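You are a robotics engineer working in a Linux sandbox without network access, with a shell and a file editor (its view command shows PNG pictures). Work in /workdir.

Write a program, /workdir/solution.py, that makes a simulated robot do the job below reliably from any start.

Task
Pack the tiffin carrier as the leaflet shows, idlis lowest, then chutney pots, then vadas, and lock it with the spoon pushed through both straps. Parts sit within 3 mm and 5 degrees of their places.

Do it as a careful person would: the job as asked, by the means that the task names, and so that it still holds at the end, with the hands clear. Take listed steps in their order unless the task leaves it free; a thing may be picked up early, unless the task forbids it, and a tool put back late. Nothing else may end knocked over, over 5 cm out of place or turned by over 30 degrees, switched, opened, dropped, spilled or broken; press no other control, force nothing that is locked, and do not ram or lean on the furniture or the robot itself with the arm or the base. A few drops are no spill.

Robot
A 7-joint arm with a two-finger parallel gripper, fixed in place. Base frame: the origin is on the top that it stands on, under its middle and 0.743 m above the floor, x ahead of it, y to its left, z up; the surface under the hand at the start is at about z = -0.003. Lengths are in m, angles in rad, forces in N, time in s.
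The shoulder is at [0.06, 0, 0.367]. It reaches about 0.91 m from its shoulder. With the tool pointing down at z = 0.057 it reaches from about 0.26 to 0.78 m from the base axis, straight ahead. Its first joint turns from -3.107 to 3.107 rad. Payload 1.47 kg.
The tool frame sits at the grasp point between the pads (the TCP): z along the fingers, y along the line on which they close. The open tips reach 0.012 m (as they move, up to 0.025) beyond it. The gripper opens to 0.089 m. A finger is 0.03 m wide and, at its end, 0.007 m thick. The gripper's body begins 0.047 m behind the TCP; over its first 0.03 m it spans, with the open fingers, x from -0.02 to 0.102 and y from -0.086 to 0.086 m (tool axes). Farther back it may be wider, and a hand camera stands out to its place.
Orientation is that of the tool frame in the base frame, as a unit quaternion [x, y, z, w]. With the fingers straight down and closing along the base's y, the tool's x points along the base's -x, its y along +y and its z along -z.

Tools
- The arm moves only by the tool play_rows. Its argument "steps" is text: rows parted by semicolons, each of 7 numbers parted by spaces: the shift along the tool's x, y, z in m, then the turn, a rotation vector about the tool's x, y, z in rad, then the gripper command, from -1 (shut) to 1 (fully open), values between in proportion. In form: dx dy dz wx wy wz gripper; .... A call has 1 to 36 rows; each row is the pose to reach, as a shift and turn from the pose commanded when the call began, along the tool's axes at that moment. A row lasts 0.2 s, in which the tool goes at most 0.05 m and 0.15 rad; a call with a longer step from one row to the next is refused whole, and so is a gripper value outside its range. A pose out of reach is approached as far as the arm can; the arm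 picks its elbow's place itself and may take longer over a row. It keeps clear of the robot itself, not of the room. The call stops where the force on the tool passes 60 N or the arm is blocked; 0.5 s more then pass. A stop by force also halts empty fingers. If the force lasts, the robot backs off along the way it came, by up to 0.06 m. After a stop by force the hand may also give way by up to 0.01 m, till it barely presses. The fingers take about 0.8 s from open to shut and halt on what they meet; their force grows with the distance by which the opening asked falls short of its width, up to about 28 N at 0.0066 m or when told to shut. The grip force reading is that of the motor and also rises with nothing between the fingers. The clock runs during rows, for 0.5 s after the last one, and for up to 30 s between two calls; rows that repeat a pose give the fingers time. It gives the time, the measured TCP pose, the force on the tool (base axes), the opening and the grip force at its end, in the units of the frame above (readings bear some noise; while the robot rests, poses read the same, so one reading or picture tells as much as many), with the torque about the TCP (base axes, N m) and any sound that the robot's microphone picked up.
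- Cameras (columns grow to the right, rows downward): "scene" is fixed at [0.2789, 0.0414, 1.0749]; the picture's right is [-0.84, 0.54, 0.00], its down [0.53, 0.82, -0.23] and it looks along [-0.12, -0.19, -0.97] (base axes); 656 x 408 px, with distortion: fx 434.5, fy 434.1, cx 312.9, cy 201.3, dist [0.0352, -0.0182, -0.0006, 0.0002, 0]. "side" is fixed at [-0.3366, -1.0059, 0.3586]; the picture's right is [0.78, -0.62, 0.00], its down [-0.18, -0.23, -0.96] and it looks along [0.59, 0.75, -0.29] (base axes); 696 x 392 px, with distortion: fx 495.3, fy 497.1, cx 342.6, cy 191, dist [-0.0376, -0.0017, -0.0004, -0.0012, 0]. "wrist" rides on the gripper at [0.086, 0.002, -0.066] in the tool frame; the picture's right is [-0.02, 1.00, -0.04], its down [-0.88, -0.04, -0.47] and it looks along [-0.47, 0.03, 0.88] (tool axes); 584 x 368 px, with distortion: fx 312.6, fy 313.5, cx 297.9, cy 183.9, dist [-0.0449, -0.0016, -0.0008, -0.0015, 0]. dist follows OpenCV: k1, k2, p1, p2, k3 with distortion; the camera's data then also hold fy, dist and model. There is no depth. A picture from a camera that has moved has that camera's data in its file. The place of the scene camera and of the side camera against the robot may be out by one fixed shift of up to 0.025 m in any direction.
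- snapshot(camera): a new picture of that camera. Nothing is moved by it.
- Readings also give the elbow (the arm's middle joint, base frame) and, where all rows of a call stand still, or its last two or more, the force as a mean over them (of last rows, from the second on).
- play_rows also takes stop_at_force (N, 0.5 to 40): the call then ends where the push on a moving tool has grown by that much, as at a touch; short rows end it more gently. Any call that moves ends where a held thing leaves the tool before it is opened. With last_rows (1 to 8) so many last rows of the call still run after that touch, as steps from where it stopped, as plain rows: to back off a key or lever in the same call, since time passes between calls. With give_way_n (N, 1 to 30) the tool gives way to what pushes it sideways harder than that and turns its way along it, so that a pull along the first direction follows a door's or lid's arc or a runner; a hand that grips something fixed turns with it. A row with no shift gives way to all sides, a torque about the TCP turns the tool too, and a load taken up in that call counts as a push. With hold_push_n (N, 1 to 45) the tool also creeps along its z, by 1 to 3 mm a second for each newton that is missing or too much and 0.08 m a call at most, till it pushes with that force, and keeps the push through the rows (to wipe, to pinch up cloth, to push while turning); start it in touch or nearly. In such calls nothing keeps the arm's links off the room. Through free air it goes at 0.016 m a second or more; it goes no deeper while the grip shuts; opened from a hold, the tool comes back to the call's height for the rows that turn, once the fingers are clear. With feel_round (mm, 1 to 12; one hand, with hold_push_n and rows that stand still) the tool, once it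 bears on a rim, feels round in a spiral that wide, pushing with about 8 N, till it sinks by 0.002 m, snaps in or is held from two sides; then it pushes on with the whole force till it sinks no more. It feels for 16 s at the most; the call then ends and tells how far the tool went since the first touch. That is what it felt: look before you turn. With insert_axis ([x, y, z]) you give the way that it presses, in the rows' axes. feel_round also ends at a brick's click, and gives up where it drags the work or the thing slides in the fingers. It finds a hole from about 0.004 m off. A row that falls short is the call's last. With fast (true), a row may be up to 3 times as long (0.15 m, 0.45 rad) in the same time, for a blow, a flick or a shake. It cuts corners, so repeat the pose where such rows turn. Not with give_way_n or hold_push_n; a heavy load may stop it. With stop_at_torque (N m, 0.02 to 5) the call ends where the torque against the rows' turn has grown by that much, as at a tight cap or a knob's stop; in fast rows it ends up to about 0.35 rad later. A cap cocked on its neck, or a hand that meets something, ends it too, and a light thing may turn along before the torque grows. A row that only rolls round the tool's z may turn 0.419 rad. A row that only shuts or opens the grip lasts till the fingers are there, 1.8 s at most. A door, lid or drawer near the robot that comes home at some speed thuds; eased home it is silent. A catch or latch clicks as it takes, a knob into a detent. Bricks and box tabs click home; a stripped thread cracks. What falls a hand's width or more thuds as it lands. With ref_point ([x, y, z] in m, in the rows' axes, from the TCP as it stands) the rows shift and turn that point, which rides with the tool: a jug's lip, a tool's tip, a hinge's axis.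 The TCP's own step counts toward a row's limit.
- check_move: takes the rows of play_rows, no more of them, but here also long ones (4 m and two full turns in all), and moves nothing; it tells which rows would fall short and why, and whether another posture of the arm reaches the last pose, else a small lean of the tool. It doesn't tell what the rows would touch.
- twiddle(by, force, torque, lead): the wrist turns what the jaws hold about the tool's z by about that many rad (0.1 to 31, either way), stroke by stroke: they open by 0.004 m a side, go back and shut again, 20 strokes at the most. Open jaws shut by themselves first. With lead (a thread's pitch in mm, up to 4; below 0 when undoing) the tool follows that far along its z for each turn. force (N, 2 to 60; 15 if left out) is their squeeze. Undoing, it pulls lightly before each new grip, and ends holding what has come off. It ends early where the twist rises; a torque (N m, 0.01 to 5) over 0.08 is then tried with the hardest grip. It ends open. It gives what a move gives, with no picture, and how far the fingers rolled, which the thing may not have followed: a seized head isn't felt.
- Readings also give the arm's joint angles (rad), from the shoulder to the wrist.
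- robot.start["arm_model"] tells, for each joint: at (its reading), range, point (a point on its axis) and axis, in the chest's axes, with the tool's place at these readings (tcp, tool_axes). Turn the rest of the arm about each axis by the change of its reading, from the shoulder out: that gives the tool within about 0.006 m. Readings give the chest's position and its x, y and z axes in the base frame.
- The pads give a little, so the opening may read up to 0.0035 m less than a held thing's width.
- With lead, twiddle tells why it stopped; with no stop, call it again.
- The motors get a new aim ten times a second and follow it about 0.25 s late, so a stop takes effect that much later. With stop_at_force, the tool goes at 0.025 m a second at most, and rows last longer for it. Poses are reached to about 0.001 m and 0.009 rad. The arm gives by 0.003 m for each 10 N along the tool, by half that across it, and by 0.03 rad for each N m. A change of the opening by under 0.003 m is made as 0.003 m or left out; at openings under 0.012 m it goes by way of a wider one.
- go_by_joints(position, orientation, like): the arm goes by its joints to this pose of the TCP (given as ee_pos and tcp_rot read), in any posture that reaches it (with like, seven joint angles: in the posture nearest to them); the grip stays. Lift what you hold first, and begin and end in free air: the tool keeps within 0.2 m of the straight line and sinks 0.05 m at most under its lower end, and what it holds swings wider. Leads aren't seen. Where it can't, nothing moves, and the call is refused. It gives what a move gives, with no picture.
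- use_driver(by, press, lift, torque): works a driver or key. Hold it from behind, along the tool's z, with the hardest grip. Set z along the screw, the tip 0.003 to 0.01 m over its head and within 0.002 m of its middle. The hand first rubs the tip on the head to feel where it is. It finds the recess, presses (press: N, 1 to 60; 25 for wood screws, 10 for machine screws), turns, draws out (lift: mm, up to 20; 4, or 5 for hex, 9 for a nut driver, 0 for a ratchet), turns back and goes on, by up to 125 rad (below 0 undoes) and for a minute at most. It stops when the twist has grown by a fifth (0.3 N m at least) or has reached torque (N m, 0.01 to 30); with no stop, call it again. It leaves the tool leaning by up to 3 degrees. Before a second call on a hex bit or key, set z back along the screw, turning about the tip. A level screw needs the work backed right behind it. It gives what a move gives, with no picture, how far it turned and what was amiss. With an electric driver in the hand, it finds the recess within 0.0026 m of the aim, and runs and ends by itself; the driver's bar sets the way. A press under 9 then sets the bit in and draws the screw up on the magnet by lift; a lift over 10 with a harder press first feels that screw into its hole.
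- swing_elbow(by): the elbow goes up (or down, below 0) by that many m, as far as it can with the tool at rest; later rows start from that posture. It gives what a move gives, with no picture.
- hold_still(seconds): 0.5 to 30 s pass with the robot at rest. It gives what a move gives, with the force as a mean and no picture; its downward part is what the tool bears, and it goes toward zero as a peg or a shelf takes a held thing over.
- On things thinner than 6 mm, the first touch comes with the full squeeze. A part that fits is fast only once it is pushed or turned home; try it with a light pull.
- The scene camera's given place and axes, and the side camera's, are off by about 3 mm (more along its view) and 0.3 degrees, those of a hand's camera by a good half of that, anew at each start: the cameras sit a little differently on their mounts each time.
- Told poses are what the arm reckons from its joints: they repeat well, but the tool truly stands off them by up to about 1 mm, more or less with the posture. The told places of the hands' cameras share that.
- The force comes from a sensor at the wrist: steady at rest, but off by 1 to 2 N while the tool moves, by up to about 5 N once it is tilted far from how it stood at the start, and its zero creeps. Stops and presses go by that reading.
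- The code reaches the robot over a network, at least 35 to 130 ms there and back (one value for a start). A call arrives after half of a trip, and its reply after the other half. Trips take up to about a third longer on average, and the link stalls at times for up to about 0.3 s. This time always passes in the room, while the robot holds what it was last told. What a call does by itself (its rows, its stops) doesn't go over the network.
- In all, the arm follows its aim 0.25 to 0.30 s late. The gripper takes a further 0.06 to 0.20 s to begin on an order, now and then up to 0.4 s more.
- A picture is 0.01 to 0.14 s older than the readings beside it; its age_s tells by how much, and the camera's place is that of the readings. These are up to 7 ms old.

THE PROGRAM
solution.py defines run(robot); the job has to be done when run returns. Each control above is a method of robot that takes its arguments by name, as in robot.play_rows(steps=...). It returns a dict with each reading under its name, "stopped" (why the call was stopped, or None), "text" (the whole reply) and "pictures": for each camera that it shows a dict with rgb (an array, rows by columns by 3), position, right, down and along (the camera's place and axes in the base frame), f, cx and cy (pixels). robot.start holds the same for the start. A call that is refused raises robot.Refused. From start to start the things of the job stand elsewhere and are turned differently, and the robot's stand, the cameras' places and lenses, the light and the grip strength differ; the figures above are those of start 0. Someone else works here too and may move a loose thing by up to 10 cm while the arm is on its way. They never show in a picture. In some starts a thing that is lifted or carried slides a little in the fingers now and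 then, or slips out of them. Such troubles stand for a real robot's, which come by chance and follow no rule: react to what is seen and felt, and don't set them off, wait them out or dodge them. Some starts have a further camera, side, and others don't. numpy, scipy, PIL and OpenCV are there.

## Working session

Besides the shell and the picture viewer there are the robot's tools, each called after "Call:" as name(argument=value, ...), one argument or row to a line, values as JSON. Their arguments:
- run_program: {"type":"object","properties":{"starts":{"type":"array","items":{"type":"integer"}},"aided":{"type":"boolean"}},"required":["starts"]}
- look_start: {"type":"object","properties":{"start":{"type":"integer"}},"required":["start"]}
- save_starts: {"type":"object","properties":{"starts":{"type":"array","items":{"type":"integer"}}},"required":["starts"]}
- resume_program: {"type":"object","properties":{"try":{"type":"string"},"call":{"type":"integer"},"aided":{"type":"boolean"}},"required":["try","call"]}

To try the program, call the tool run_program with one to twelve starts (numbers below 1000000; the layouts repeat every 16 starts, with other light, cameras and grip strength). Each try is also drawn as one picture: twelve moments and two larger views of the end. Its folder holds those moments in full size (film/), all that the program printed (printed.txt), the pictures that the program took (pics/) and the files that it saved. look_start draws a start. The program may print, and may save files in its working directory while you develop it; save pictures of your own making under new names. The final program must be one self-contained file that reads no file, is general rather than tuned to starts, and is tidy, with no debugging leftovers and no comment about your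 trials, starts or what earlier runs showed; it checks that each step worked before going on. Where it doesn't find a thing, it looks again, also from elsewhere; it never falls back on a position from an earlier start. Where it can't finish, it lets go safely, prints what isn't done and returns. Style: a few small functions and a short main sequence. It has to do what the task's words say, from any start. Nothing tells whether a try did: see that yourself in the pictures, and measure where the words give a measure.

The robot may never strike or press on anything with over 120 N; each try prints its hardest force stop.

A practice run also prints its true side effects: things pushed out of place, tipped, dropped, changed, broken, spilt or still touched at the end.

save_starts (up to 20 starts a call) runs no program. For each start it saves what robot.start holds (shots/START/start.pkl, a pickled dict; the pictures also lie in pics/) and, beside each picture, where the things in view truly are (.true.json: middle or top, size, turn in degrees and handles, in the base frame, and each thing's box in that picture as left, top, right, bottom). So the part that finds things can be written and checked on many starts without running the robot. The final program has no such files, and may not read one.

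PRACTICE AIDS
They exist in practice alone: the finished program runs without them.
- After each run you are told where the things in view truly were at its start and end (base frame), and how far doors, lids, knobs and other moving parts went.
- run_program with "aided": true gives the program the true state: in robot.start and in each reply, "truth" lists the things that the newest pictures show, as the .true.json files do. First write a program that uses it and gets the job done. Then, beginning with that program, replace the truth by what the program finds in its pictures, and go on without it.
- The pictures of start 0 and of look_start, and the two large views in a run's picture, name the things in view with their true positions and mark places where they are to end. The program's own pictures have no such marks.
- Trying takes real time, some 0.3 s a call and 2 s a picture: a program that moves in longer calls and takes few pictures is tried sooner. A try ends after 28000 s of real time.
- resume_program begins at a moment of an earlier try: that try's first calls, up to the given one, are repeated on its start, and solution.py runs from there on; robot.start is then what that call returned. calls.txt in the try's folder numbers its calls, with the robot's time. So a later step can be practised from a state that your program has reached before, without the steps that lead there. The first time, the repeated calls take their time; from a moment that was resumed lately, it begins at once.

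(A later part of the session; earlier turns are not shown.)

Call:
run_program(
  starts=[245,243,261,240,241,242,244,246,247,248,249,250],
  aided=true,
)

```text
start 245: the program ran to its end; ended at 1490 s after 971 calls; force stops 0; side effects: none; picture: runs/064_start245/film.png
truly, at the start (base frame, m): tiffin frame middle [0.245, 0.014, 0.09], turned -175.0 degrees; tiffin tin middle [0.159, 0.361, 0.025], turned 156.0 degrees; tiffin tin middle [0.184, 0.216, 0.025], turned -79.0 degrees; tiffin tin middle [0.316, 0.374, 0.025], turned 59.0 degrees; tiffin lid middle [0.328, 0.223, 0.015], turned 124.0 degrees; idli middle [0.391, 0.019, 0.007], turned 109.0 degrees; idli middle [0.416, -0.323, 0.012], turned -36.0 degrees; idli middle [0.302, -0.17, 0.012], turned -135.0 degrees; idli middle [0.243, -0.176, 0.012], turned -143.0 degrees; chutney pot middle [0.373, -0.161, 0.017], turned 26.0 degrees; chutney pot middle [0.341, -0.228, 0.017], turned 77.0 degrees; chutney pot middle [0.339, -0.313, 0.017], turned 34.0 degrees; vada middle [0.275, -0.326, 0.012], turned -20.0 degrees; vada middle [0.412, -0.251, 0.012], turned 140.0 degrees; vada middle [0.257, -0.244, 0.012], turned -111.0 degrees; tiffin handle middle [0.2, -0.269, 0.027], turned 105.0 degrees
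truly, at the end (base frame, m): tiffin frame middle [0.247, 0.014, 0.09], turned -174.0 degrees; tiffin tin middle [0.247, 0.014, 0.111], turned 102.0 degrees; tiffin tin middle [0.246, 0.013, 0.068], turned -111.0 degrees; tiffin tin middle [0.246, 0.013, 0.026], turned 6.0 degrees; tiffin lid middle [0.328, 0.223, 0.015], turned 124.0 degrees; idli middle [0.224, -0.013, 0.018], turned -117.0 degrees; idli middle [0.268, 0.041, 0.018], turned 60.0 degrees; idli middle [0.219, 0.034, 0.018], turned -129.0 degrees; idli middle [0.275, -0.009, 0.018], turned -32.0 degrees; chutney pot middle [0.216, 0.027, 0.066], turned 171.0 degrees; chutney pot middle [0.25, -0.02, 0.066], turned 38.0 degrees; chutney pot middle [0.273, 0.032, 0.066], turned -145.0 degrees; vada middle [0.275, -0.326, 0.012], turned -20.0 degrees; vada middle [0.341, -0.268, 0.012], turned -107.0 degrees; vada middle [0.257, -0.244, 0.012], turned -111.0 degrees; tiffin handle middle [0.2, -0.269, 0.027], turned 105.0 degrees
Starting over with the vada: the vada slipped out of the fingers
Stopped, as the vada is not to be found. Not packed: vada, vada, vada, lid, handle, spoon

start 243: the program ran to its end; ended at 2514 s after 1644 calls; force stops 0; side effects: none; picture: runs/064_start243/film.png
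truly, at the start (base frame, m): tiffin frame middle [0.252, 0.01, 0.089], turned -177.0 degrees; tiffin tin middle [0.202, 0.277, 0.023], turned -176.0 degrees; tiffin tin middle [0.343, 0.218, 0.023], turned -96.0 degrees; tiffin tin middle [0.399, 0.353, 0.023], turned 114.0 degrees; tiffin lid middle [0.259, 0.411, 0.014], turned 38.0 degrees; idli middle [0.413, -0.008, 0.005], turned 9.0 degrees; idli middle [0.234, -0.149, 0.01], turned 138.0 degrees; idli middle [0.363, -0.292, 0.01], turned 51.0 degrees; idli middle [0.215, -0.262, 0.01], turned -126.0 degrees; chutney pot middle [0.313, -0.175, 0.015], turned 50.0 degrees; chutney pot middle [0.359, -0.356, 0.015], turned 65.0 degrees; chutney pot middle [0.208, -0.326, 0.015], turned 43.0 degrees; vada middle [0.373, -0.197, 0.01], turned 177.0 degrees; vada middle [0.284, -0.266, 0.01], turned 169.0 degrees; vada middle [0.275, -0.329, 0.01], turned 3.0 degrees; tiffin handle middle [0.0, -0.292, 0.021], turned -104.0 degrees
truly, at the end (base frame, m): tiffin frame middle [0.253, 0.01, 0.089], turned -152.0 degrees; tiffin tin middle [0.253, 0.01, 0.11], turned 112.0 degrees; tiffin tin middle [0.252, 0.009, 0.067], turned -88.0 degrees; tiffin tin middle [0.252, 0.009, 0.024], turned 93.0 degrees; tiffin lid middle [0.253, 0.01, 0.144], turned 12.0 degrees; idli middle [0.242, -0.026, 0.016], turned 17.0 degrees; idli middle [0.287, 0.0, 0.016], turned 25.0 degrees; idli middle [0.263, 0.043, 0.016], turned 14.0 degrees; idli middle [0.217, 0.02, 0.016], turned -73.0 degrees; chutney pot middle [0.22, 0.011, 0.065], turned 82.0 degrees; chutney pot middle [0.271, 0.038, 0.065], turned 158.0 degrees; chutney pot middle [0.268, -0.02, 0.065], turned 51.0 degrees; vada middle [0.27, 0.038, 0.103], turned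 -112.0 degrees; vada middle [0.268, -0.02, 0.103], turned -57.0 degrees; vada middle [0.22, 0.011, 0.103], turned -89.0 degrees; tiffin handle middle [0.253, 0.011, 0.185], turned 28.0 degrees

start 261: the program ran to its end; ended at 2025 s after 1282 calls; force stops 0; side effects: none; picture: runs/064_start261/film.png
truly, at the start (base frame, m): tiffin frame middle [0.245, 0.014, 0.09], turned -175.0 degrees; tiffin tin middle [0.159, 0.361, 0.025], turned 156.0 degrees; tiffin tin middle [0.184, 0.216, 0.025], turned -79.0 degrees; tiffin tin middle [0.316, 0.374, 0.025], turned 59.0 degrees; tiffin lid middle [0.328, 0.223, 0.015], turned 124.0 degrees; idli middle [0.391, 0.019, 0.007], turned 109.0 degrees; idli middle [0.416, -0.323, 0.012], turned -36.0 degrees; idli middle [0.302, -0.17, 0.012], turned -135.0 degrees; idli middle [0.243, -0.176, 0.012], turned -143.0 degrees; chutney pot middle [0.373, -0.161, 0.017], turned 26.0 degrees; chutney pot middle [0.341, -0.228, 0.017], turned 77.0 degrees; chutney pot middle [0.339, -0.313, 0.017], turned 34.0 degrees; vada middle [0.275, -0.326, 0.012], turned -20.0 degrees; vada middle [0.412, -0.251, 0.012], turned 140.0 degrees; vada middle [0.257, -0.244, 0.012], turned -111.0 degrees; tiffin handle middle [0.2, -0.269, 0.027], turned 105.0 degrees
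truly, at the end (base frame, m): tiffin frame middle [0.246, 0.015, 0.09], turned -149.0 degrees; tiffin tin middle [0.244, 0.015, 0.111], turned 126.0 degrees; tiffin tin middle [0.245, 0.014, 0.068], turned -88.0 degrees; tiffin tin middle [0.245, 0.014, 0.026], turned 31.0 degrees; tiffin lid middle [0.246, 0.016, 0.144], turned 114.0 degrees; idli middle [0.279, 0.005, 0.018], turned 66.0 degrees; idli middle [0.254, 0.049, 0.018], turned 71.0 degrees; idli middle [0.212, 0.023, 0.018], turned -105.0 degrees; idli middle [0.236, -0.019, 0.018], turned -28.0 degrees; chutney pot middle [0.211, 0.014, 0.066], turned -164.0 degrees; chutney pot middle [0.262, -0.013, 0.066], turned 63.0 degrees; chutney pot middle [0.261, 0.043, 0.066], turned -121.0 degrees; vada middle [0.213, 0.015, 0.103], turned 29.0 degrees; vada middle [0.261, 0.044, 0.103], turned -153.0 degrees; vada middle [0.261, -0.014, 0.103], turned 14.0 degrees; tiffin handle middle [0.245, 0.014, 0.185], turned -149.0 degrees
Starting over with the vada: the vada is not where it was

start 240: the program ran to its end; ended at 1765 s after 1242 calls; force stops 0; side effects: none; picture: runs/064_start240/film.png
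truly, at the start (base frame, m): tiffin frame middle [0.207, -0.243, 0.09], turned 92.0 degrees; tiffin tin middle [0.211, -0.036, 0.025], turned 81.0 degrees; tiffin tin middle [0.359, -0.068, 0.025], turned 123.0 degrees; tiffin tin middle [0.236, 0.112, 0.025], turned 77.0 degrees; tiffin lid middle [0.391, 0.086, 0.016], turned -177.0 degrees; idli middle [0.349, -0.362, 0.007], turned 166.0 degrees; idli middle [0.176, -0.411, 0.012], turned -160.0 degrees; idli middle [0.126, -0.527, 0.012], turned -76.0 degrees; idli middle [0.274, -0.607, 0.012], turned -150.0 degrees; chutney pot middle [0.299, -0.531, 0.017], turned -64.0 degrees; chutney pot middle [0.236, -0.675, 0.017], turned -174.0 degrees; chutney pot middle [0.17, -0.63, 0.017], turned -138.0 degrees; vada middle [0.242, -0.453, 0.012], turned 174.0 degrees; vada middle [0.215, -0.548, 0.012], turned 16.0 degrees; vada middle [0.104, -0.608, 0.012], turned 32.0 degrees; tiffin handle middle [0.084, -0.494, 0.027], turned 67.0 degrees
truly, at the end (base frame, m): tiffin frame middle [0.207, -0.243, 0.09], turned 92.0 degrees; tiffin tin middle [0.207, -0.242, 0.111], turned -7.0 degrees; tiffin tin middle [0.207, -0.242, 0.025], turned -75.0 degrees; tiffin tin middle [0.207, -0.242, 0.068], turned -22.0 degrees; tiffin lid middle [0.207, -0.243, 0.144], turned 135.0 degrees; idli middle [0.183, -0.269, 0.018], turned -57.0 degrees; idli middle [0.181, -0.219, 0.018], turned -99.0 degrees; idli middle [0.232, -0.217, 0.018], turned 20.0 degrees; idli middle [0.233, -0.267, 0.018], turned -163.0 degrees; chutney pot middle [0.223, -0.213, 0.066], turned 63.0 degrees; chutney pot middle [0.224, -0.271, 0.066], turned -173.0 degrees; chutney pot middle [0.173, -0.244, 0.066], turned -58.0 degrees;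 vada middle [0.174, -0.244, 0.104], turned -110.0 degrees; vada middle [0.224, -0.272, 0.104], turned 27.0 degrees; vada middle [0.223, -0.214, 0.104], turned 179.0 degrees; tiffin handle middle [0.208, -0.244, 0.186], turned 91.0 degrees

start 241: the program ran to its end; ended at 1712 s after 1130 calls; force stops 0; side effects: none; picture: runs/064_start241/film.png
truly, at the start (base frame, m): tiffin frame middle [0.334, -0.259, 0.076], turned -5.0 degrees; tiffin tin middle [0.37, -0.448, 0.019], turned -136.0 degrees; tiffin tin middle [0.203, -0.617, 0.019], turned -42.0 degrees; tiffin tin middle [0.339, -0.594, 0.019], turned -38.0 degrees; tiffin lid middle [0.2, -0.474, 0.011], turned 67.0 degrees; idli middle [0.29, 0.081, 0.006], turned -177.0 degrees; idli middle [0.275, -0.051, 0.006], turned 174.0 degrees; idli middle [0.423, -0.034, 0.006], turned -45.0 degrees; idli middle [0.414, -0.11, 0.006], turned 72.0 degrees; chutney pot middle [0.328, -0.095, 0.011], turned 73.0 degrees; chutney pot middle [0.359, -0.019, 0.011], turned -125.0 degrees; chutney pot middle [0.4, 0.02, 0.011], turned -38.0 degrees; vada middle [0.358, 0.085, 0.006], turned 170.0 degrees; vada middle [0.291, 0.02, 0.006], turned 2.0 degrees; vada middle [0.434, 0.086, 0.006], turned 26.0 degrees; tiffin handle middle [0.053, -0.477, 0.016], turned 75.0 degrees
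truly, at the end (base frame, m): tiffin frame middle [0.334, -0.259, 0.076], turned -5.0 degrees; tiffin tin middle [0.335, -0.259, 0.019], turned -72.0 degrees; tiffin tin middle [0.335, -0.26, 0.094], turned -8.0 degrees; tiffin tin middle [0.335, -0.26, 0.056], turned -4.0 degrees; tiffin lid middle [0.335, -0.26, 0.123], turned 91.0 degrees; idli middle [0.31, -0.28, 0.012], turned 117.0 degrees; idli middle [0.358, -0.239, 0.012], turned 4.0 degrees; idli middle [0.354, -0.283, 0.012], turned -40.0 degrees; idli middle [0.314, -0.235, 0.012], turned -93.0 degrees; chutney pot middle [0.337, -0.231, 0.054], turned 178.0 degrees; chutney pot middle [0.358, -0.276, 0.054], turned 0.0 degrees; chutney pot middle [0.309, -0.272, 0.054], turned -59.0 degrees; vada middle [0.308, -0.273, 0.087], turned 110.0 degrees; vada middle [0.358, -0.276, 0.087], turned 76.0 degrees; vada middle [0.337, -0.231, 0.087], turned 66.0 degrees; tiffin handle middle [0.334, -0.259, 0.159], turned 175.0 degrees

start 242: the program ran to its end; ended at 1936 s after 1355 calls; force stops 0; side effects: none; picture: runs/064_start242/film.png
truly, at the start (base frame, m): tiffin frame middle [0.315, -0.267, 0.092], turned 104.0 degrees; tiffin tin middle [0.229, 0.056, 0.028], turned -62.0 degrees; tiffin tin middle [0.408, -0.076, 0.028], turned -132.0 degrees; tiffin tin middle [0.376, 0.063, 0.028], turned -75.0 degrees; tiffin lid middle [0.242, -0.087, 0.018], turned 130.0 degrees; idli middle [0.466, -0.363, 0.015], turned -125.0 degrees; idli middle [0.522, -0.436, 0.015], turned -130.0 degrees; idli middle [0.531, -0.502, 0.015], turned -10.0 degrees; idli middle [0.583, -0.536, 0.015], turned -160.0 degrees; chutney pot middle [0.469, -0.498, 0.02], turned -10.0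 degrees; chutney pot middle [0.367, -0.514, 0.02], turned 51.0 degrees; chutney pot middle [0.425, -0.424, 0.02], turned 104.0 degrees; vada middle [0.336, -0.444, 0.015], turned 136.0 degrees; vada middle [0.408, -0.594, 0.015], turned -164.0 degrees; vada middle [0.499, -0.555, 0.015], turned 173.0 degrees; tiffin handle middle [0.257, -0.654, 0.026], turned -93.0 degrees
truly, at the end (base frame, m): tiffin frame middle [0.315, -0.267, 0.092], turned 104.0 degrees; tiffin tin middle [0.315, -0.267, 0.113], turned -78.0 degrees; tiffin tin middle [0.315, -0.267, 0.028], turned -148.0 degrees; tiffin tin middle [0.314, -0.267, 0.071], turned 130.0 degrees; tiffin lid middle [0.315, -0.267, 0.146], turned 114.0 degrees; idli middle [0.285, -0.249, 0.021], turned -92.0 degrees; idli middle [0.297, -0.296, 0.021], turned 104.0 degrees; idli middle [0.333, -0.237, 0.021], turned 43.0 degrees; idli middle [0.345, -0.285, 0.021], turned -176.0 degrees; chutney pot middle [0.337, -0.291, 0.069], turned -20.0 degrees; chutney pot middle [0.281, -0.274, 0.069], turned 125.0 degrees; chutney pot middle [0.324, -0.236, 0.069], turned -117.0 degrees; vada middle [0.283, -0.276, 0.106], turned -150.0 degrees; vada middle [0.338, -0.292, 0.106], turned -150.0 degrees; vada middle [0.325, -0.236, 0.106], turned -63.0 degrees; tiffin handle middle [0.316, -0.265, 0.187], turned -76.0 degrees
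Starting over with the spoon: the spoon does not go through the straps

start 244: the program ran to its end; ended at 1831 s after 1261 calls; force stops 0; side effects: none; picture: runs/064_start244/film.png
truly, at the start (base frame, m): tiffin frame middle [0.365, -0.23, 0.079], turned 37.0 degrees; tiffin tin middle [0.359, 0.023, 0.019], turned 73.0 degrees; tiffin tin middle [0.222, 0.004, 0.019], turned 7.0 degrees; tiffin tin middle [0.341, 0.155, 0.019], turned -83.0 degrees; tiffin lid middle [0.204, 0.136, 0.01], turned 125.0 degrees; idli middle [0.463, -0.586, 0.006], turned -28.0 degrees; idli middle [0.379, -0.392, 0.006], turned -90.0 degrees; idli middle [0.477, -0.504, 0.006], turned -144.0 degrees; idli middle [0.329, -0.471, 0.006], turned 117.0 degrees; chutney pot middle [0.39, -0.563, 0.011], turned 156.0 degrees; chutney pot middle [0.466, -0.43, 0.011], turned -61.0 degrees; chutney pot middle [0.399, -0.472, 0.011], turned -91.0 degrees; vada middle [0.431, -0.373, 0.006], turned -12.0 degrees; vada middle [0.329, -0.588, 0.006], turned -151.0 degrees; vada middle [0.321, -0.412, 0.006], turned -30.0 degrees; tiffin handle middle [0.272, -0.5, 0.02], turned -83.0 degrees
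truly, at the end (base frame, m): tiffin frame middle [0.37, -0.23, 0.079], turned 37.0 degrees; tiffin tin middle [0.37, -0.23, 0.058], turned -1.0 degrees; tiffin tin middle [0.37, -0.23, 0.098], turned -56.0 degrees; tiffin tin middle [0.371, -0.23, 0.019], turned 173.0 degrees; tiffin lid middle [0.371, -0.23, 0.129], turned 52.0 degrees; idli middle [0.402, -0.235, 0.012], turned 53.0 degrees; idli middle [0.338, -0.225, 0.012], turned 52.0 degrees; idli middle [0.376, -0.197, 0.012], turned -62.0 degrees; idli middle [0.365, -0.262, 0.012], turned 69.0 degrees; chutney pot middle [0.358, -0.258, 0.056], turned 97.0 degrees; chutney pot middle [0.351, -0.205, 0.056], turned -69.0 degrees; chutney pot middle [0.4, -0.226, 0.056], turned -20.0 degrees; vada middle [0.352, -0.206, 0.091], turned 20.0 degrees; vada middle [0.357, -0.258, 0.091], turned 155.0 degrees; vada middle [0.401, -0.226, 0.091], turned 92.0 degrees; tiffin handle middle [0.37, -0.229, 0.167], turned 37.0 degrees

start 246: the program ran to its end; ended at 1784 s after 1205 calls; force stops 0; side effects: none; picture: runs/064_start246/film.png
truly, at the start (base frame, m): tiffin frame middle [0.3, -0.345, 0.079], turned -178.0 degrees; tiffin tin middle [0.336, -0.131, 0.02], turned 166.0 degrees; tiffin tin middle [0.195, -0.128, 0.02], turned -32.0 degrees; tiffin tin middle [0.339, 0.004, 0.02], turned -179.0 degrees; tiffin lid middle [0.208, 0.013, 0.011], turned 134.0 degrees; idli middle [0.331, -0.537, 0.008], turned 56.0 degrees; idli middle [0.339, -0.59, 0.008], turned 79.0 degrees; idli middle [0.197, -0.616, 0.008], turned 86.0 degrees; idli middle [0.213, -0.537, 0.008], turned 161.0 degrees; chutney pot middle [0.282, -0.617, 0.012], turned 33.0 degrees; chutney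 pot middle [0.338, -0.663, 0.012], turned -26.0 degrees; chutney pot middle [0.359, -0.717, 0.012], turned -155.0 degrees; vada middle [0.369, -0.456, 0.004], turned -111.0 degrees; vada middle [0.2, -0.725, 0.008], turned 109.0 degrees; vada middle [0.275, -0.682, 0.008], turned 161.0 degrees; tiffin handle middle [-0.008, -0.66, 0.018], turned -82.0 degrees
truly, at the end (base frame, m): tiffin frame middle [0.3, -0.345, 0.079], turned -178.0 degrees; tiffin tin middle [0.3, -0.344, 0.02], turned 88.0 degrees; tiffin tin middle [0.299, -0.344, 0.097], turned -68.0 degrees; tiffin tin middle [0.299, -0.344, 0.059], turned 72.0 degrees; tiffin lid middle [0.299, -0.345, 0.128], turned -64.0 degrees; idli middle [0.277, -0.323, 0.013], turned -62.0 degrees; idli middle [0.323, -0.322, 0.013], turned -179.0 degrees; idli middle [0.323, -0.366, 0.013], turned 133.0 degrees; idli middle [0.279, -0.368, 0.013], turned 88.0 degrees; chutney pot middle [0.326, -0.358, 0.057], turned 84.0 degrees; chutney pot middle [0.297, -0.315, 0.057], turned -49.0 degrees; chutney pot middle [0.273, -0.36, 0.057], turned 132.0 degrees; vada middle [0.298, -0.315, 0.091], turned -140.0 degrees; vada middle [0.274, -0.359, 0.091], turned 51.0 degrees; vada middle [0.326, -0.358, 0.091], turned -152.0 degrees; tiffin handle middle [0.3, -0.344, 0.165], turned 2.0 degrees

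start 247: the program ran to its end; ended at 1863 s after 1223 calls; force stops 0; side effects: none; picture: runs/064_start247/film.png
truly, at the start (base frame, m): tiffin frame middle [0.495, -0.213, 0.08], turned -164.0 degrees; tiffin tin middle [0.825, -0.075, 0.022], turned -11.0 degrees; tiffin tin middle [0.693, -0.097, 0.022], turned -73.0 degrees; tiffin tin middle [0.847, -0.224, 0.022], turned -32.0 degrees; tiffin lid middle [0.695, -0.23, 0.013], turned -137.0 degrees; idli middle [0.415, -0.355, 0.005], turned 1.0 degrees; idli middle [0.218, -0.244, 0.009], turned -106.0 degrees; idli middle [0.189, -0.375, 0.009], turned -142.0 degrees; idli middle [0.302, -0.22, 0.009], turned 1.0 degrees; chutney pot middle [0.27, -0.357, 0.014], turned -86.0 degrees; chutney pot middle [0.278, -0.287, 0.014], turned -123.0 degrees; chutney pot middle [0.2, -0.296, 0.014], turned 93.0 degrees; vada middle [0.114, -0.372, 0.009], turned -114.0 degrees; vada middle [0.129, -0.231, 0.009], turned -100.0 degrees; vada middle [0.134, -0.291, 0.009], turned 11.0 degrees; tiffin handle middle [0.205, -0.177, 0.023], turned 3.0 degrees
truly, at the end (base frame, m): tiffin frame middle [0.495, -0.213, 0.08], turned -164.0 degrees; tiffin tin middle [0.496, -0.213, 0.06], turned 34.0 degrees; tiffin tin middle [0.496, -0.212, 0.021], turned -87.0 degrees; tiffin tin middle [0.496, -0.212, 0.099], turned -35.0 degrees; tiffin lid middle [0.496, -0.213, 0.129], turned -136.0 degrees; idli middle [0.48, -0.24, 0.015], turned -156.0 degrees; idli middle [0.468, -0.197, 0.015], turned -56.0 degrees; idli middle [0.523, -0.228, 0.015], turned -34.0 degrees; idli middle [0.511, -0.183, 0.015], turned -128.0 degrees; chutney pot middle [0.475, -0.235, 0.058], turned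 105.0 degrees; chutney pot middle [0.524, -0.22, 0.058], turned 53.0 degrees; chutney pot middle [0.488, -0.184, 0.058], turned -96.0 degrees; vada middle [0.487, -0.185, 0.092], turned 177.0 degrees; vada middle [0.525, -0.221, 0.092], turned -130.0 degrees; vada middle [0.475, -0.235, 0.092], turned 92.0 degrees; tiffin handle middle [0.496, -0.214, 0.166], turned 16.0 degrees
Starting over with the idli: the idli is not where it was

start 248: the program ran to its end; ended at 1747 s after 1220 calls; force stops 0; side effects: none; picture: runs/064_start248/film.png
truly, at the start (base frame, m): tiffin frame middle [0.3, -0.216, 0.077], turned 77.0 degrees; tiffin tin middle [0.375, 0.052, 0.02], turned -25.0 degrees; tiffin tin middle [0.241, 0.027, 0.02], turned -40.0 degrees; tiffin tin middle [0.347, 0.183, 0.02], turned -30.0 degrees; tiffin lid middle [0.214, 0.179, 0.012], turned -38.0 degrees; idli middle [0.427, -0.193, 0.004], turned -156.0 degrees; idli middle [0.458, -0.431, 0.008], turned 177.0 degrees; idli middle [0.34, -0.521, 0.008], turned -64.0 degrees; idli middle [0.444, -0.556, 0.008], turned 66.0 degrees; chutney pot middle [0.4, -0.452, 0.013], turned 57.0 degrees; chutney pot middle [0.322, -0.377, 0.013], turned 79.0 degrees; chutney pot middle [0.468, -0.493, 0.013], turned -31.0 degrees; vada middle [0.396, -0.262, 0.004], turned -91.0 degrees; vada middle [0.338, -0.451, 0.008], turned -129.0 degrees; vada middle [0.39, -0.545, 0.008], turned -116.0 degrees; tiffin handle middle [0.276, -0.467, 0.022], turned 90.0 degrees
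truly, at the end (base frame, m): tiffin frame middle [0.3, -0.216, 0.077], turned 77.0 degrees; tiffin tin middle [0.3, -0.216, 0.058], turned -30.0 degrees; tiffin tin middle [0.299, -0.216, 0.095], turned -55.0 degrees; tiffin tin middle [0.301, -0.216, 0.02], turned -95.0 degrees; tiffin lid middle [0.299, -0.217, 0.124], turned -125.0 degrees; idli middle [0.273, -0.232, 0.014], turned -45.0 degrees; idli middle [0.326, -0.2, 0.014], turned -121.0 degrees; idli middle [0.316, -0.243, 0.014], turned -82.0 degrees; idli middle [0.284, -0.191, 0.014], turned -63.0 degrees; chutney pot middle [0.32, -0.195, 0.056], turned 154.0 degrees; chutney pot middle [0.271, -0.209, 0.056], turned 178.0 degrees; chutney pot middle [0.308, -0.244, 0.056], turned -63.0 degrees; vada middle [0.271, -0.21, 0.089], turned -34.0 degrees; vada middle [0.319, -0.196, 0.089], turned -18.0 degrees; vada middle [0.308, -0.245, 0.089], turned -134.0 degrees; tiffin handle middle [0.3, -0.217, 0.161], turned 76.0 degrees
Starting over with the tin: it slipped out of the fingers

start 249: the program ran to its end; ended at 1797 s after 1254 calls; force stops 0; side effects: none; picture: runs/064_start249/film.png
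truly, at the start (base frame, m): tiffin frame middle [0.343, -0.365, 0.081], turned 130.0 degrees; tiffin tin middle [0.253, -0.614, 0.025], turned -70.0 degrees; tiffin tin middle [0.422, -0.743, 0.025], turned 160.0 degrees; tiffin tin middle [0.418, -0.602, 0.025], turned 132.0 degrees; tiffin lid middle [0.292, -0.758, 0.017], turned 60.0 degrees; idli middle [0.313, -0.068, 0.013], turned -102.0 degrees; idli middle [0.358, 0.014, 0.013], turned 68.0 degrees; idli middle [0.43, -0.114, 0.013], turned -106.0 degrees; idli middle [0.432, -0.179, 0.013], turned 152.0 degrees; chutney pot middle [0.444, -0.061, 0.017], turned -46.0 degrees; chutney pot middle [0.456, 0.009, 0.017], turned 38.0 degrees; chutney pot middle [0.29, -0.169, 0.017], turned -154.0 degrees; vada middle [0.346, -0.162, 0.013], turned 69.0 degrees; vada middle [0.368, -0.073, 0.013], turned -106.0 degrees; vada middle [0.294, 0.006, 0.013], turned -153.0 degrees; tiffin handle middle [0.13, -0.638, 0.022], turned 91.0 degrees
truly, at the end (base frame, m): tiffin frame middle [0.342, -0.365, 0.081], turned 130.0 degrees; tiffin tin middle [0.342, -0.365, 0.025], turned -50.0 degrees; tiffin tin middle [0.342, -0.365, 0.099], turned -140.0 degrees; tiffin tin middle [0.342, -0.365, 0.062], turned 143.0 degrees; tiffin lid middle [0.341, -0.365, 0.127], turned 105.0 degrees; idli middle [0.339, -0.396, 0.018], turned -22.0 degrees; idli middle [0.345, -0.335, 0.018], turned 23.0 degrees; idli middle [0.372, -0.368, 0.018], turned 145.0 degrees; idli middle [0.312, -0.363, 0.018], turned 22.0 degrees; chutney pot middle [0.337, -0.336, 0.06], turned -15.0 degrees; chutney pot middle [0.369, -0.374, 0.06], turned -82.0 degrees; chutney pot middle [0.32, -0.384, 0.06], turned 41.0 degrees; vada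 middle [0.337, -0.337, 0.092], turned -50.0 degrees; vada middle [0.369, -0.374, 0.092], turned 34.0 degrees; vada middle [0.32, -0.383, 0.092], turned -38.0 degrees; tiffin handle middle [0.342, -0.364, 0.163], turned 130.0 degrees
Starting over with the spoon: the spoon does not go through the straps

start 250: the program ran to its end; ended at 1833 s after 1195 calls; force stops 0; side effects: none; picture: runs/064_start250/film.png
truly, at the start (base frame, m): tiffin frame middle [0.377, -0.276, 0.078], turned -77.0 degrees; tiffin tin middle [0.196, 0.11, 0.021], turned 72.0 degrees; tiffin tin middle [0.22, -0.027, 0.021], turned -27.0 degrees; tiffin tin middle [0.326, 0.149, 0.021], turned 16.0 degrees; tiffin lid middle [0.364, -0.009, 0.012], turned 149.0 degrees; idli middle [0.502, -0.407, 0.008], turned 64.0 degrees; idli middle [0.38, -0.413, 0.008], turned -162.0 degrees; idli middle [0.492, -0.533, 0.008], turned 5.0 degrees; idli middle [0.344, -0.513, 0.008], turned -172.0 degrees; chutney pot middle [0.432, -0.501, 0.013], turned 65.0 degrees; chutney pot middle [0.439, -0.583, 0.013], turned 56.0 degrees; chutney pot middle [0.352, -0.617, 0.013], turned 37.0 degrees; vada middle [0.445, -0.435, 0.008], turned -94.0 degrees; vada middle [0.506, -0.476, 0.008], turned -31.0 degrees; vada middle [0.498, -0.61, 0.008], turned -149.0 degrees; tiffin handle middle [0.18, -0.546, 0.018], turned -95.0 degrees
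truly, at the end (base frame, m): tiffin frame middle [0.377, -0.276, 0.078], turned -77.0 degrees; tiffin tin middle [0.378, -0.277, 0.059], turned 26.0 degrees; tiffin tin middle [0.377, -0.277, 0.097], turned -23.0 degrees; tiffin tin middle [0.378, -0.276, 0.02], turned -152.0 degrees; tiffin lid middle [0.376, -0.278, 0.127], turned 22.0 degrees; idli middle [0.361, -0.302, 0.014], turned -114.0 degrees; idli middle [0.351, -0.259, 0.014], turned -124.0 degrees; idli middle [0.394, -0.25, 0.014], turned 153.0 degrees; idli middle [0.404, -0.293, 0.014], turned -164.0 degrees; chutney pot middle [0.385, -0.249, 0.057], turned -158.0 degrees; chutney pot middle [0.348, -0.283, 0.057], turned 124.0 degrees; chutney pot middle [0.398, -0.298, 0.057], turned 39.0 degrees; vada middle [0.386, -0.249, 0.09], turned 34.0 degrees; vada middle [0.348, -0.283, 0.09], turned -17.0 degrees; vada middle [0.397, -0.299, 0.09], turned -111.0 degrees; tiffin handle middle [0.377, -0.277, 0.163], turned -77.0 degrees
```

```bash
cd /workdir && ./fin 064; ./sp 064; grep -n "TROUBLE\|find_again\|GAVEUP" runs/064_start245/log.txt | cut -c1-220 | tail -20
```

```text
240: t1.3 i0.3 i1.0 i0.3 i0.3 t1.1 p0.7 p1.0 p1.0 t1.0 v1.1 v0.6 v0.4 l0.5 h1.5
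241: t1.2 i1.0 i0.2 i0.2 i0.2 t1.4 p1.6 p0.3 p1.2 t1.4 v1.8 v0.4 v1.3 l1.4 h0.3
242: t0.7 i0.1 i0.1 i0.1 i0.9 t1.0 p0.9 p0.5 p2.4 t0.3 v1.5 v1.1 v1.1 l0.1 h2.3
243: t1.4 i1.4 i2.1 i2.2 i0.9 t1.5 p0.5 p0.5 p0.8 t0.7 v0.9 v0.5 v0.9 l0.1 h1.2
244: t1.0 i0.6 i0.6 i1.6 i0.6 t0.5 p0.5 p0.7 p0.9 t0.0 v1.0 v0.6 v0.7 l1.1 h1.0
245: t1.4 i1.3 i2.3 i0.9 i1.0 t1.5 p1.7 p1.0 p1.2 t0.3 v- v- v- l- h-
246: t1.0 i0.8 i0.8 i1.3 i0.4 t1.5 p1.8 p1.2 p2.0 t1.4 v2.0 v1.3 v1.1 l1.3 h1.2
247: t1.4 i1.3 i1.0 i2.4 i1.3 t1.1 p0.9 p0.3 p1.3 t1.7 v1.1 v1.4 v1.0 l1.3 h1.6
248: t1.0 i0.9 i0.5 i1.3 i0.9 t0.3 p0.6 p0.3 p0.8 t1.0 v1.3 v1.5 v0.9 l1.4 h1.1
249: t0.2 i0.6 i0.6 i0.8 i0.7 t0.2 p0.9 p0.8 p0.6 t0.3 v0.9 v0.4 v0.5 l1.3 h1.0
250: t1.3 i0.4 i0.8 i0.8 i1.0 t1.4 p0.9 p1.5 p0.4 t1.0 v1.4 v1.4 v0.5 l2.2 h1.1
261: t1.4 i0.6 i0.6 i1.5 i1.9 t1.5 p1.5 p2.0 p1.2 t2.0 v1.3 v0.9 v2.3 l1.1 h1.5
240: P26.8 s0:0.1 P0.1 s0:0.1 d0.3 [0.1 -2.5] [-0.3 1.7] [-0.1 -0.6]
241: P31.3 s0:3.5 P3.5 s0:3.5 d0.3 [-1. -0.2]
242: P26.7 s0:0.1 P0.1 s0:0.1 d-0.1 X148(0.2) X148(0.6) X148(0.5) X152(1.9) X156(0.7) X148(-0.0) 148y-4z-1 140y-5 X136(0.5) 140y-4 132y-2 128y-4 124y-9z+2 X120(0.8) 104y-1 100y-3 96y-1 88y-2z+1 84y-4z+1 80y-5 ! P1.3 s0:1.3 d-0.2 X152(0.1) X152(0.5) X152(0.3) 148y+3 144y+6 140y+2 32y-3 4y-2 [0.8 -0.5]
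243: P65.7 s0:29.0 s-25:20.5 s25:16.4 P42.7 s0:4.4 P4.4 s0:4.4 d-0.1 128y-2 112z-1 [1.6 -0.3] [1. -0.2]
244: P26.1 s0:0.2 P0.2 s0:0.2 d8.9 d0.0 28z+1 [-1.9 -2.1] [-0.7 -0.]
245: 
246: P0.4 s0:0.2 d0.2 [1.7 0.4] [0.4 -0.4]
247: P28.6 s0:2.5 P3.6 s0:2.5 d0.3 [0.1 0.9]
248: P4.9 s0:0.1 d-1.3 8z+2 [-0.8 0.3]
249: P59.2 s0:4.1 P4.1 s0:4.1 d-7.4 d0.8 X156(0.3) X156(0.5) X156(0.5) 156z+1 X152(0.3) X156(0.6) X152(0.2) X156(0.5) X156(0.5) ! P7.1 s0:9.7 d0.7 [1.7 -0.4] [-1.4 0.3]
250: P28.3 s0:0.1 P0.1 s0:0.1 d-0.2 20z+1 [0.4 -0.5]
261: P49.2 s0:49.2 s-25:35.0 s25:15.0 P21.8 s0:2.5 P2.5 s0:2.5 d0.2 [0.4 1.4]
1136:TROUBLE the vada slipped out of the fingers
1170:find_again []
1183:find_again []
1196:find_again []
1209:find_again []
1222:find_again []
1235:find_again []
1248:find_again []
1261:find_again []
1262:GAVEUP Traceback (most recent call last):
1285:    bench.find_again(thing, hand, bench.target(kind, place))
1287:  File "solution.py", line 971, in find_again
```

View /workdir/runs/064_start245/film.png

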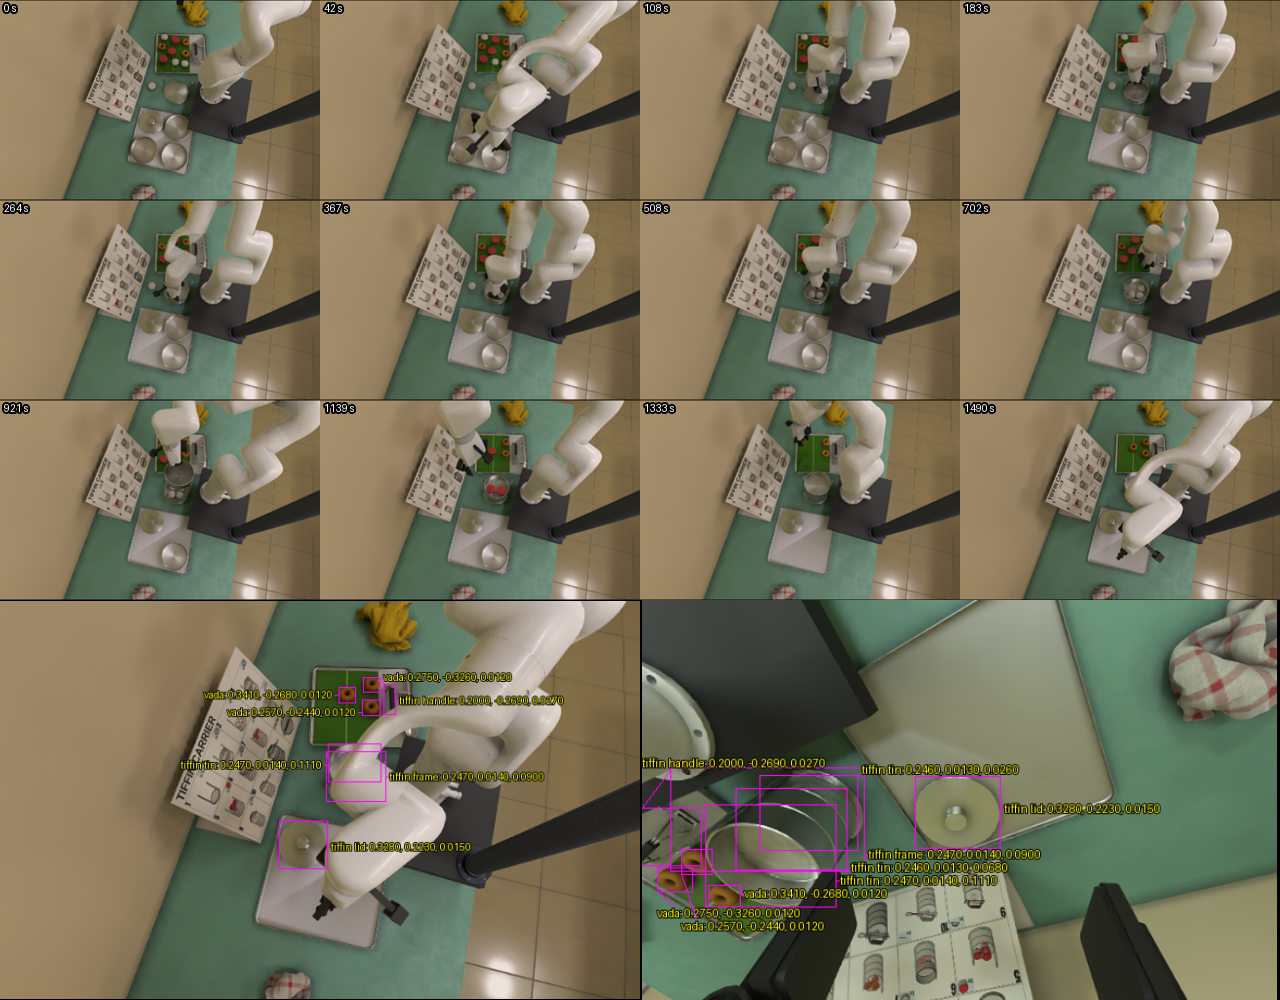

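```bash
cd /workdir && sed -n 1085,1140p runs/064_start245/log.txt | grep -v check_move | cut -c1-190
```

```text
   squeeze -0.3 0.00
   #805 play 1 t1308 [ 402.4 -248.3   29.9] y159.9 l-6.0 r0.1 F [0.11, 0.22, 0.19] M [-0.05, 0.05, 0.02] g54.9/0.1 q [-0.6  0.6 -0.   2.3 -0.   0.4 -0.2] 
   #806 play 1 t1309 [ 402.4 -248.3   29.9] y159.9 l-6.0 r0.1 F [0.11, 0.22, 0.21] M [-0.04, 0.03, 0.02] g49.9/0.1 q [-0.6  0.6 -0.   2.3 -0.   0.4 -0.2] 
   #807 hold  t1310 [ 402.4 -248.3   29.9] y159.9 l-6.0 r0.1 F [0.09, 0.22, 0.18] M [-0.03, -0.01, 0.02] g49.9/0.0 
   #808 hold  t1312 [ 402.4 -248.3   29.9] y159.9 l-6.0 r0.1 F [0.09, 0.22, 0.19] M [-0.06, 0.0, 0.03] g49.9/0.0 
   #809 hold  t1313 [ 402.4 -248.3   29.9] y159.9 l-6.0 r0.1 F [0.11, 0.22, 0.21] M [-0.07, 0.04, 0.03] g49.9/0.1 
   #810 hold  t1314 [ 402.5 -248.3   29.9] y159.9 l-6.0 r0.1 F [0.11, 0.22, 0.2] M [-0.03, -0.02, 0.02] g49.9/0.1 
   squeeze -0.8 0.05
   #811 play 1 t1315 [ 402.4 -248.3   29.9] y159.9 l-6.0 r0.1 F [0.09, 0.22, 0.22] M [-0.04, 0.0, 0.03] g53.9/0.0 q [-0.6  0.6 -0.   2.3 -0.   0.4 -0.2] 
   #812 play 1 t1316 [ 402.4 -248.2   29.8] y159.9 l-6.0 r0.1 F [0.11, 0.2, 0.16] M [0.01, 0.01, 0.02] g49.9/0.0 q [-0.6  0.6 -0.   2.3 -0.   0.4 -0.2] 
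   #813 hold  t1317 [ 402.5 -248.3   29.9] y159.9 l-6.0 r0.1 F [0.09, 0.2, 0.19] M [-0.04, 0.02, 0.02] g49.9/0.1 
   #814 hold  t1318 [ 402.5 -248.3   29.9] y159.9 l-6.0 r0.1 F [0.11, 0.22, 0.22] M [-0.03, 0.01, 0.03] g49.9/0.0 
   #815 hold  t1319 [ 402.4 -248.3   29.9] y159.9 l-6.0 r0.1 F [0.11, 0.2, 0.21] M [-0.04, -0.01, 0.02] g49.9/0.1 
   #816 hold  t1320 [ 402.4 -248.3   29.8] y159.9 l-6.0 r0.1 F [0.1, 0.2, 0.21] M [-0.05, 0.0, 0.02] g49.9/0.1 
   squeeze -1.3 0.08
   #817 play 1 t1322 [ 402.4 -248.3   29.9] y159.9 l-6.0 r0.1 F [0.1, 0.21, 0.19] M [-0.03, 0.0, 0.02] g53.9/0.0 q [-0.6  0.6 -0.   2.3 -0.   0.4 -0.2] 
   #818 play 1 t1323 [ 402.5 -248.2   29.8] y159.9 l-6.0 r0.1 F [0.13, 0.22, 0.22] M [-0.05, 0.01, 0.02] g48.7/0.1 q [-0.6  0.6 -0.   2.3 -0.   0.4 -0.2] 
   #819 hold  t1324 [ 402.5 -248.2   29.8] y159.9 l-6.0 r0.1 F [0.13, 0.25, 0.21] M [-0.02, 0.01, 0.02] g48.7/0.5 
   #820 hold  t1325 [ 402.5 -248.2   29.8] y159.9 l-6.0 r0.1 F [0.12, 0.26, 0.22] M [-0.06, 0.04, 0.03] g48.7/0.3 
   #821 hold  t1326 [ 402.5 -248.3   29.8] y159.9 l-6.0 r0.1 F [0.15, 0.22, 0.19] M [-0.03, -0.01, 0.02] g48.7/0.6 
   #822 hold  t1327 [ 402.5 -248.3   29.8] y159.9 l-6.0 r0.1 F [0.13, 0.21, 0.22] M [-0.03, 0.02, 0.02] g48.7/0.5 
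   squeeze -1.8 0.47
   #823 hold  t1328 [ 402.5 -248.3   29.8] y159.9 l-6.0 r0.1 F [0.13, 0.19, 0.2] M [-0.02, 0.01, 0.02] g48.7/0.2 
   #824 hold  t1329 [ 402.5 -248.3   29.8] y159.9 l-6.0 r0.1 F [0.13, 0.19, 0.19] M [-0.05, 0.02, 0.03] g48.7/0.3 
   #825 hold  t1330 [ 402.5 -248.3   29.8] y159.9 l-6.0 r0.1 F [0.15, 0.18, 0.19] M [0.02, -0.02, 0.02] g48.7/0.1 
   #826 hold  t1331 [ 402.5 -248.3   29.8] y159.9 l-6.0 r0.1 F [0.13, 0.18, 0.17] M [-0.06, -0.01, 0.02] g48.7/0.3 
   #827 play 6 t1333 [ 401.9 -247.8   90.1] y159.9 l-6.0 r0.1 F [0.2, 0.1, -0.4] M [-0.02, 0.04, 0.02] g48.7/0.7 q [-0.6  0.4 -0.   2.3 -0.   0.5 -0.2] 
   #828 hold  t1334 [ 402.1 -247.9   89.9] y159.9 l-6.0 r0.1 F [0.16, 0.08, -0.3] M [-0.03, 0.04, 0.01] g48.7/0.4 
   #829 hold  t1336 [ 402.1 -247.8   89.9] y159.9 l-6.0 r0.1 F [0.14, 0.06, -0.27] M [-0.01, 0.05, 0.01] g48.7/0.7 
   #830 hold  t1336 [ 402.1 -247.8   89.9] y159.9 l-6.0 r0.1 F [0.16, 0.04, -0.28] M [-0.01, 0.05, 0.01] g48.7/0.4 
   #831 hold  t1338 [ 402.1 -247.9   89.9] y159.9 l-6.0 r0.1 F [0.18, 0.07, -0.29] M [0.0, 0.04, 0.02] g48.7/0.5 
   bring c2.2 195.0
   #832 play 10 t1340 [ 402.1 -248.1  331. ] y159.9 l-6.0 r0.1 F [0.1, 0.2, 0.0] M [-0.03, 0.02, 0.02] g48.7/0.0 q [-0.6 -0.1 -0.1  2.1 -0.   1.2 -0.2]  heard heard: thud
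   #833 go_b  t1343 [337.1  40.4 329.8] y-159.0 l-5.8 r0.1 F [0.4, 0.1, 0.0] M [-0.01, 0.06, 0.03] g48.7/0.1 q [ 1.  -0.8 -0.7  2.5 -0.4  1.4  0.2] 
   #835 play 5 t1345 [264.3  29.7 251.3] y-159.1 l-5.8 r0.1 F [0.2, 0.1, -0.1] M [-0.01, 0.03, 0.03] g48.7/0.0 q [ 0.8 -1.  -0.6  2.9 -0.5  1.3  0.3] 
   #836 play 1 t1346 [265.1  29.5 242.4] y-159.1 l-6.0 r0.1 F [0.0, 0.1, 0.4] M [-0.01, 0.0, 0.03] g48.7/0.0 q [ 0.8 -1.  -0.6  2.9 -0.5  1.3  0.3] 
   #837 hold  t1347 [265.1  29.5 242.3] y-159.1 l-5.8 r0.1 F [0.27, 0.08, 0.27] M [-0.01, 0.02, 0.03] g48.7/0.1 
   #838 snap s072
   #839 hold  t1348 [265.1  29.5 242.3] y-159.1 l-5.8 r0.1 F [0.27, 0.08, 0.27] M [0.01, 0.05, 0.03] g48.7/0.1 
   #840 hold  t1349 [265.1  29.5 242.3] y-159.1 l-5.8 r0.1 F [0.27, 0.1, 0.28] M [-0.04, 0.04, 0.03] g48.7/0.0 
   #841 hold  t1350 [265.1  29.5 242.3] y-159.1 l-5.8 r0.1 F [0.24, 0.09, 0.26] M [-0.02, 0.04, 0.03] g48.7/0.1 
   #842 hold  t1351 [265.1  29.5 242.3] y-159.1 l-5.8 r0.1 F [0.25, 0.07, 0.28] M [-0.02, 0.03, 0.03] g48.7/0.1 
   #843 hold  t1352 [265.1  29.5 242.3] y-159.1 l-5.8 r0.1 F [0.25, 0.06, 0.28] M [0.02, 0.05, 0.03] g48.7/0.1 
   #844 hold  t1353 [265.1  29.5 242.3] y-159.1 l-5.8 r0.1 F [0.26, 0.1, 0.26] M [-0.04, 0.05, 0.03] g48.7/0.2 
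   #845 hold  t1354 [265.1  29.5 242.3] y-159.1 l-5.8 r0.1 F [0.23, 0.07, 0.29] M [0.02, 0.07, 0.02] g48.7/0.0 
   #846 hold  t1356 [265.1  29.5 242.3] y-159.1 l-5.8 r0.1 F [0.26, 0.07, 0.27] M [0.01, 0.02, 0.02] g48.7/0.0 
   #847 hold  t1356 [265.1  29.5 242.3] y-159.1 l-5.8 r0.1 F [0.26, 0.08, 0.29] M [0.0, 0.0, 0.03] g48.7/0.1 
   #848 hold  t1358 [265.1  29.5 242.3] y-159.1 l-5.8 r0.1 F [0.27, 0.08, 0.28] M [0.01, 0.04, 0.03] g48.7/0.1 
   #849 hold  t1359 [265.1  29.5 242.3] y-159.1 l-5.8 r0.1 F [0.25, 0.08, 0.3] M [-0.03, 0.04, 0.03] g48.7/0.0 
   #850 hold  t1360 [265.1  29.5 242.3] y-159.1 l-5.8 r0.1 F [0.27, 0.08, 0.3] M [0.0, 0.03, 0.02] g48.7/0.1 
TROUBLE the vada slipped out of the fingers
   #851 hold  t1361 [265.1  29.5 242.3] y-159.1 l-5.8 r0.1 F [0.26, 0.07, 0.3] M [-0.03, 0.03, 0.03] g48.7/0.1 
   #852 hold  t1362 [265.1  29.5 242.3] y-159.1 l-5.8 r0.1 F [0.27, 0.06, 0.29] M [-0.02, 0.02, 0.03] g48.7/0.0 
   #853 hold  t1363 [265.1  29.5 242.3] y-159.1 l-5.8 r0.1 F [0.27, 0.05, 0.32] M [-0.02, 0.04, 0.02] g48.7/0.0 
   #854 hold  t1364 [265.1  29.5 242.3] y-159.1 l-5.8 r0.1 F [0.29, 0.05, 0.33] M [-0.03, 0.03, 0.02] g48.7/0.0 
```

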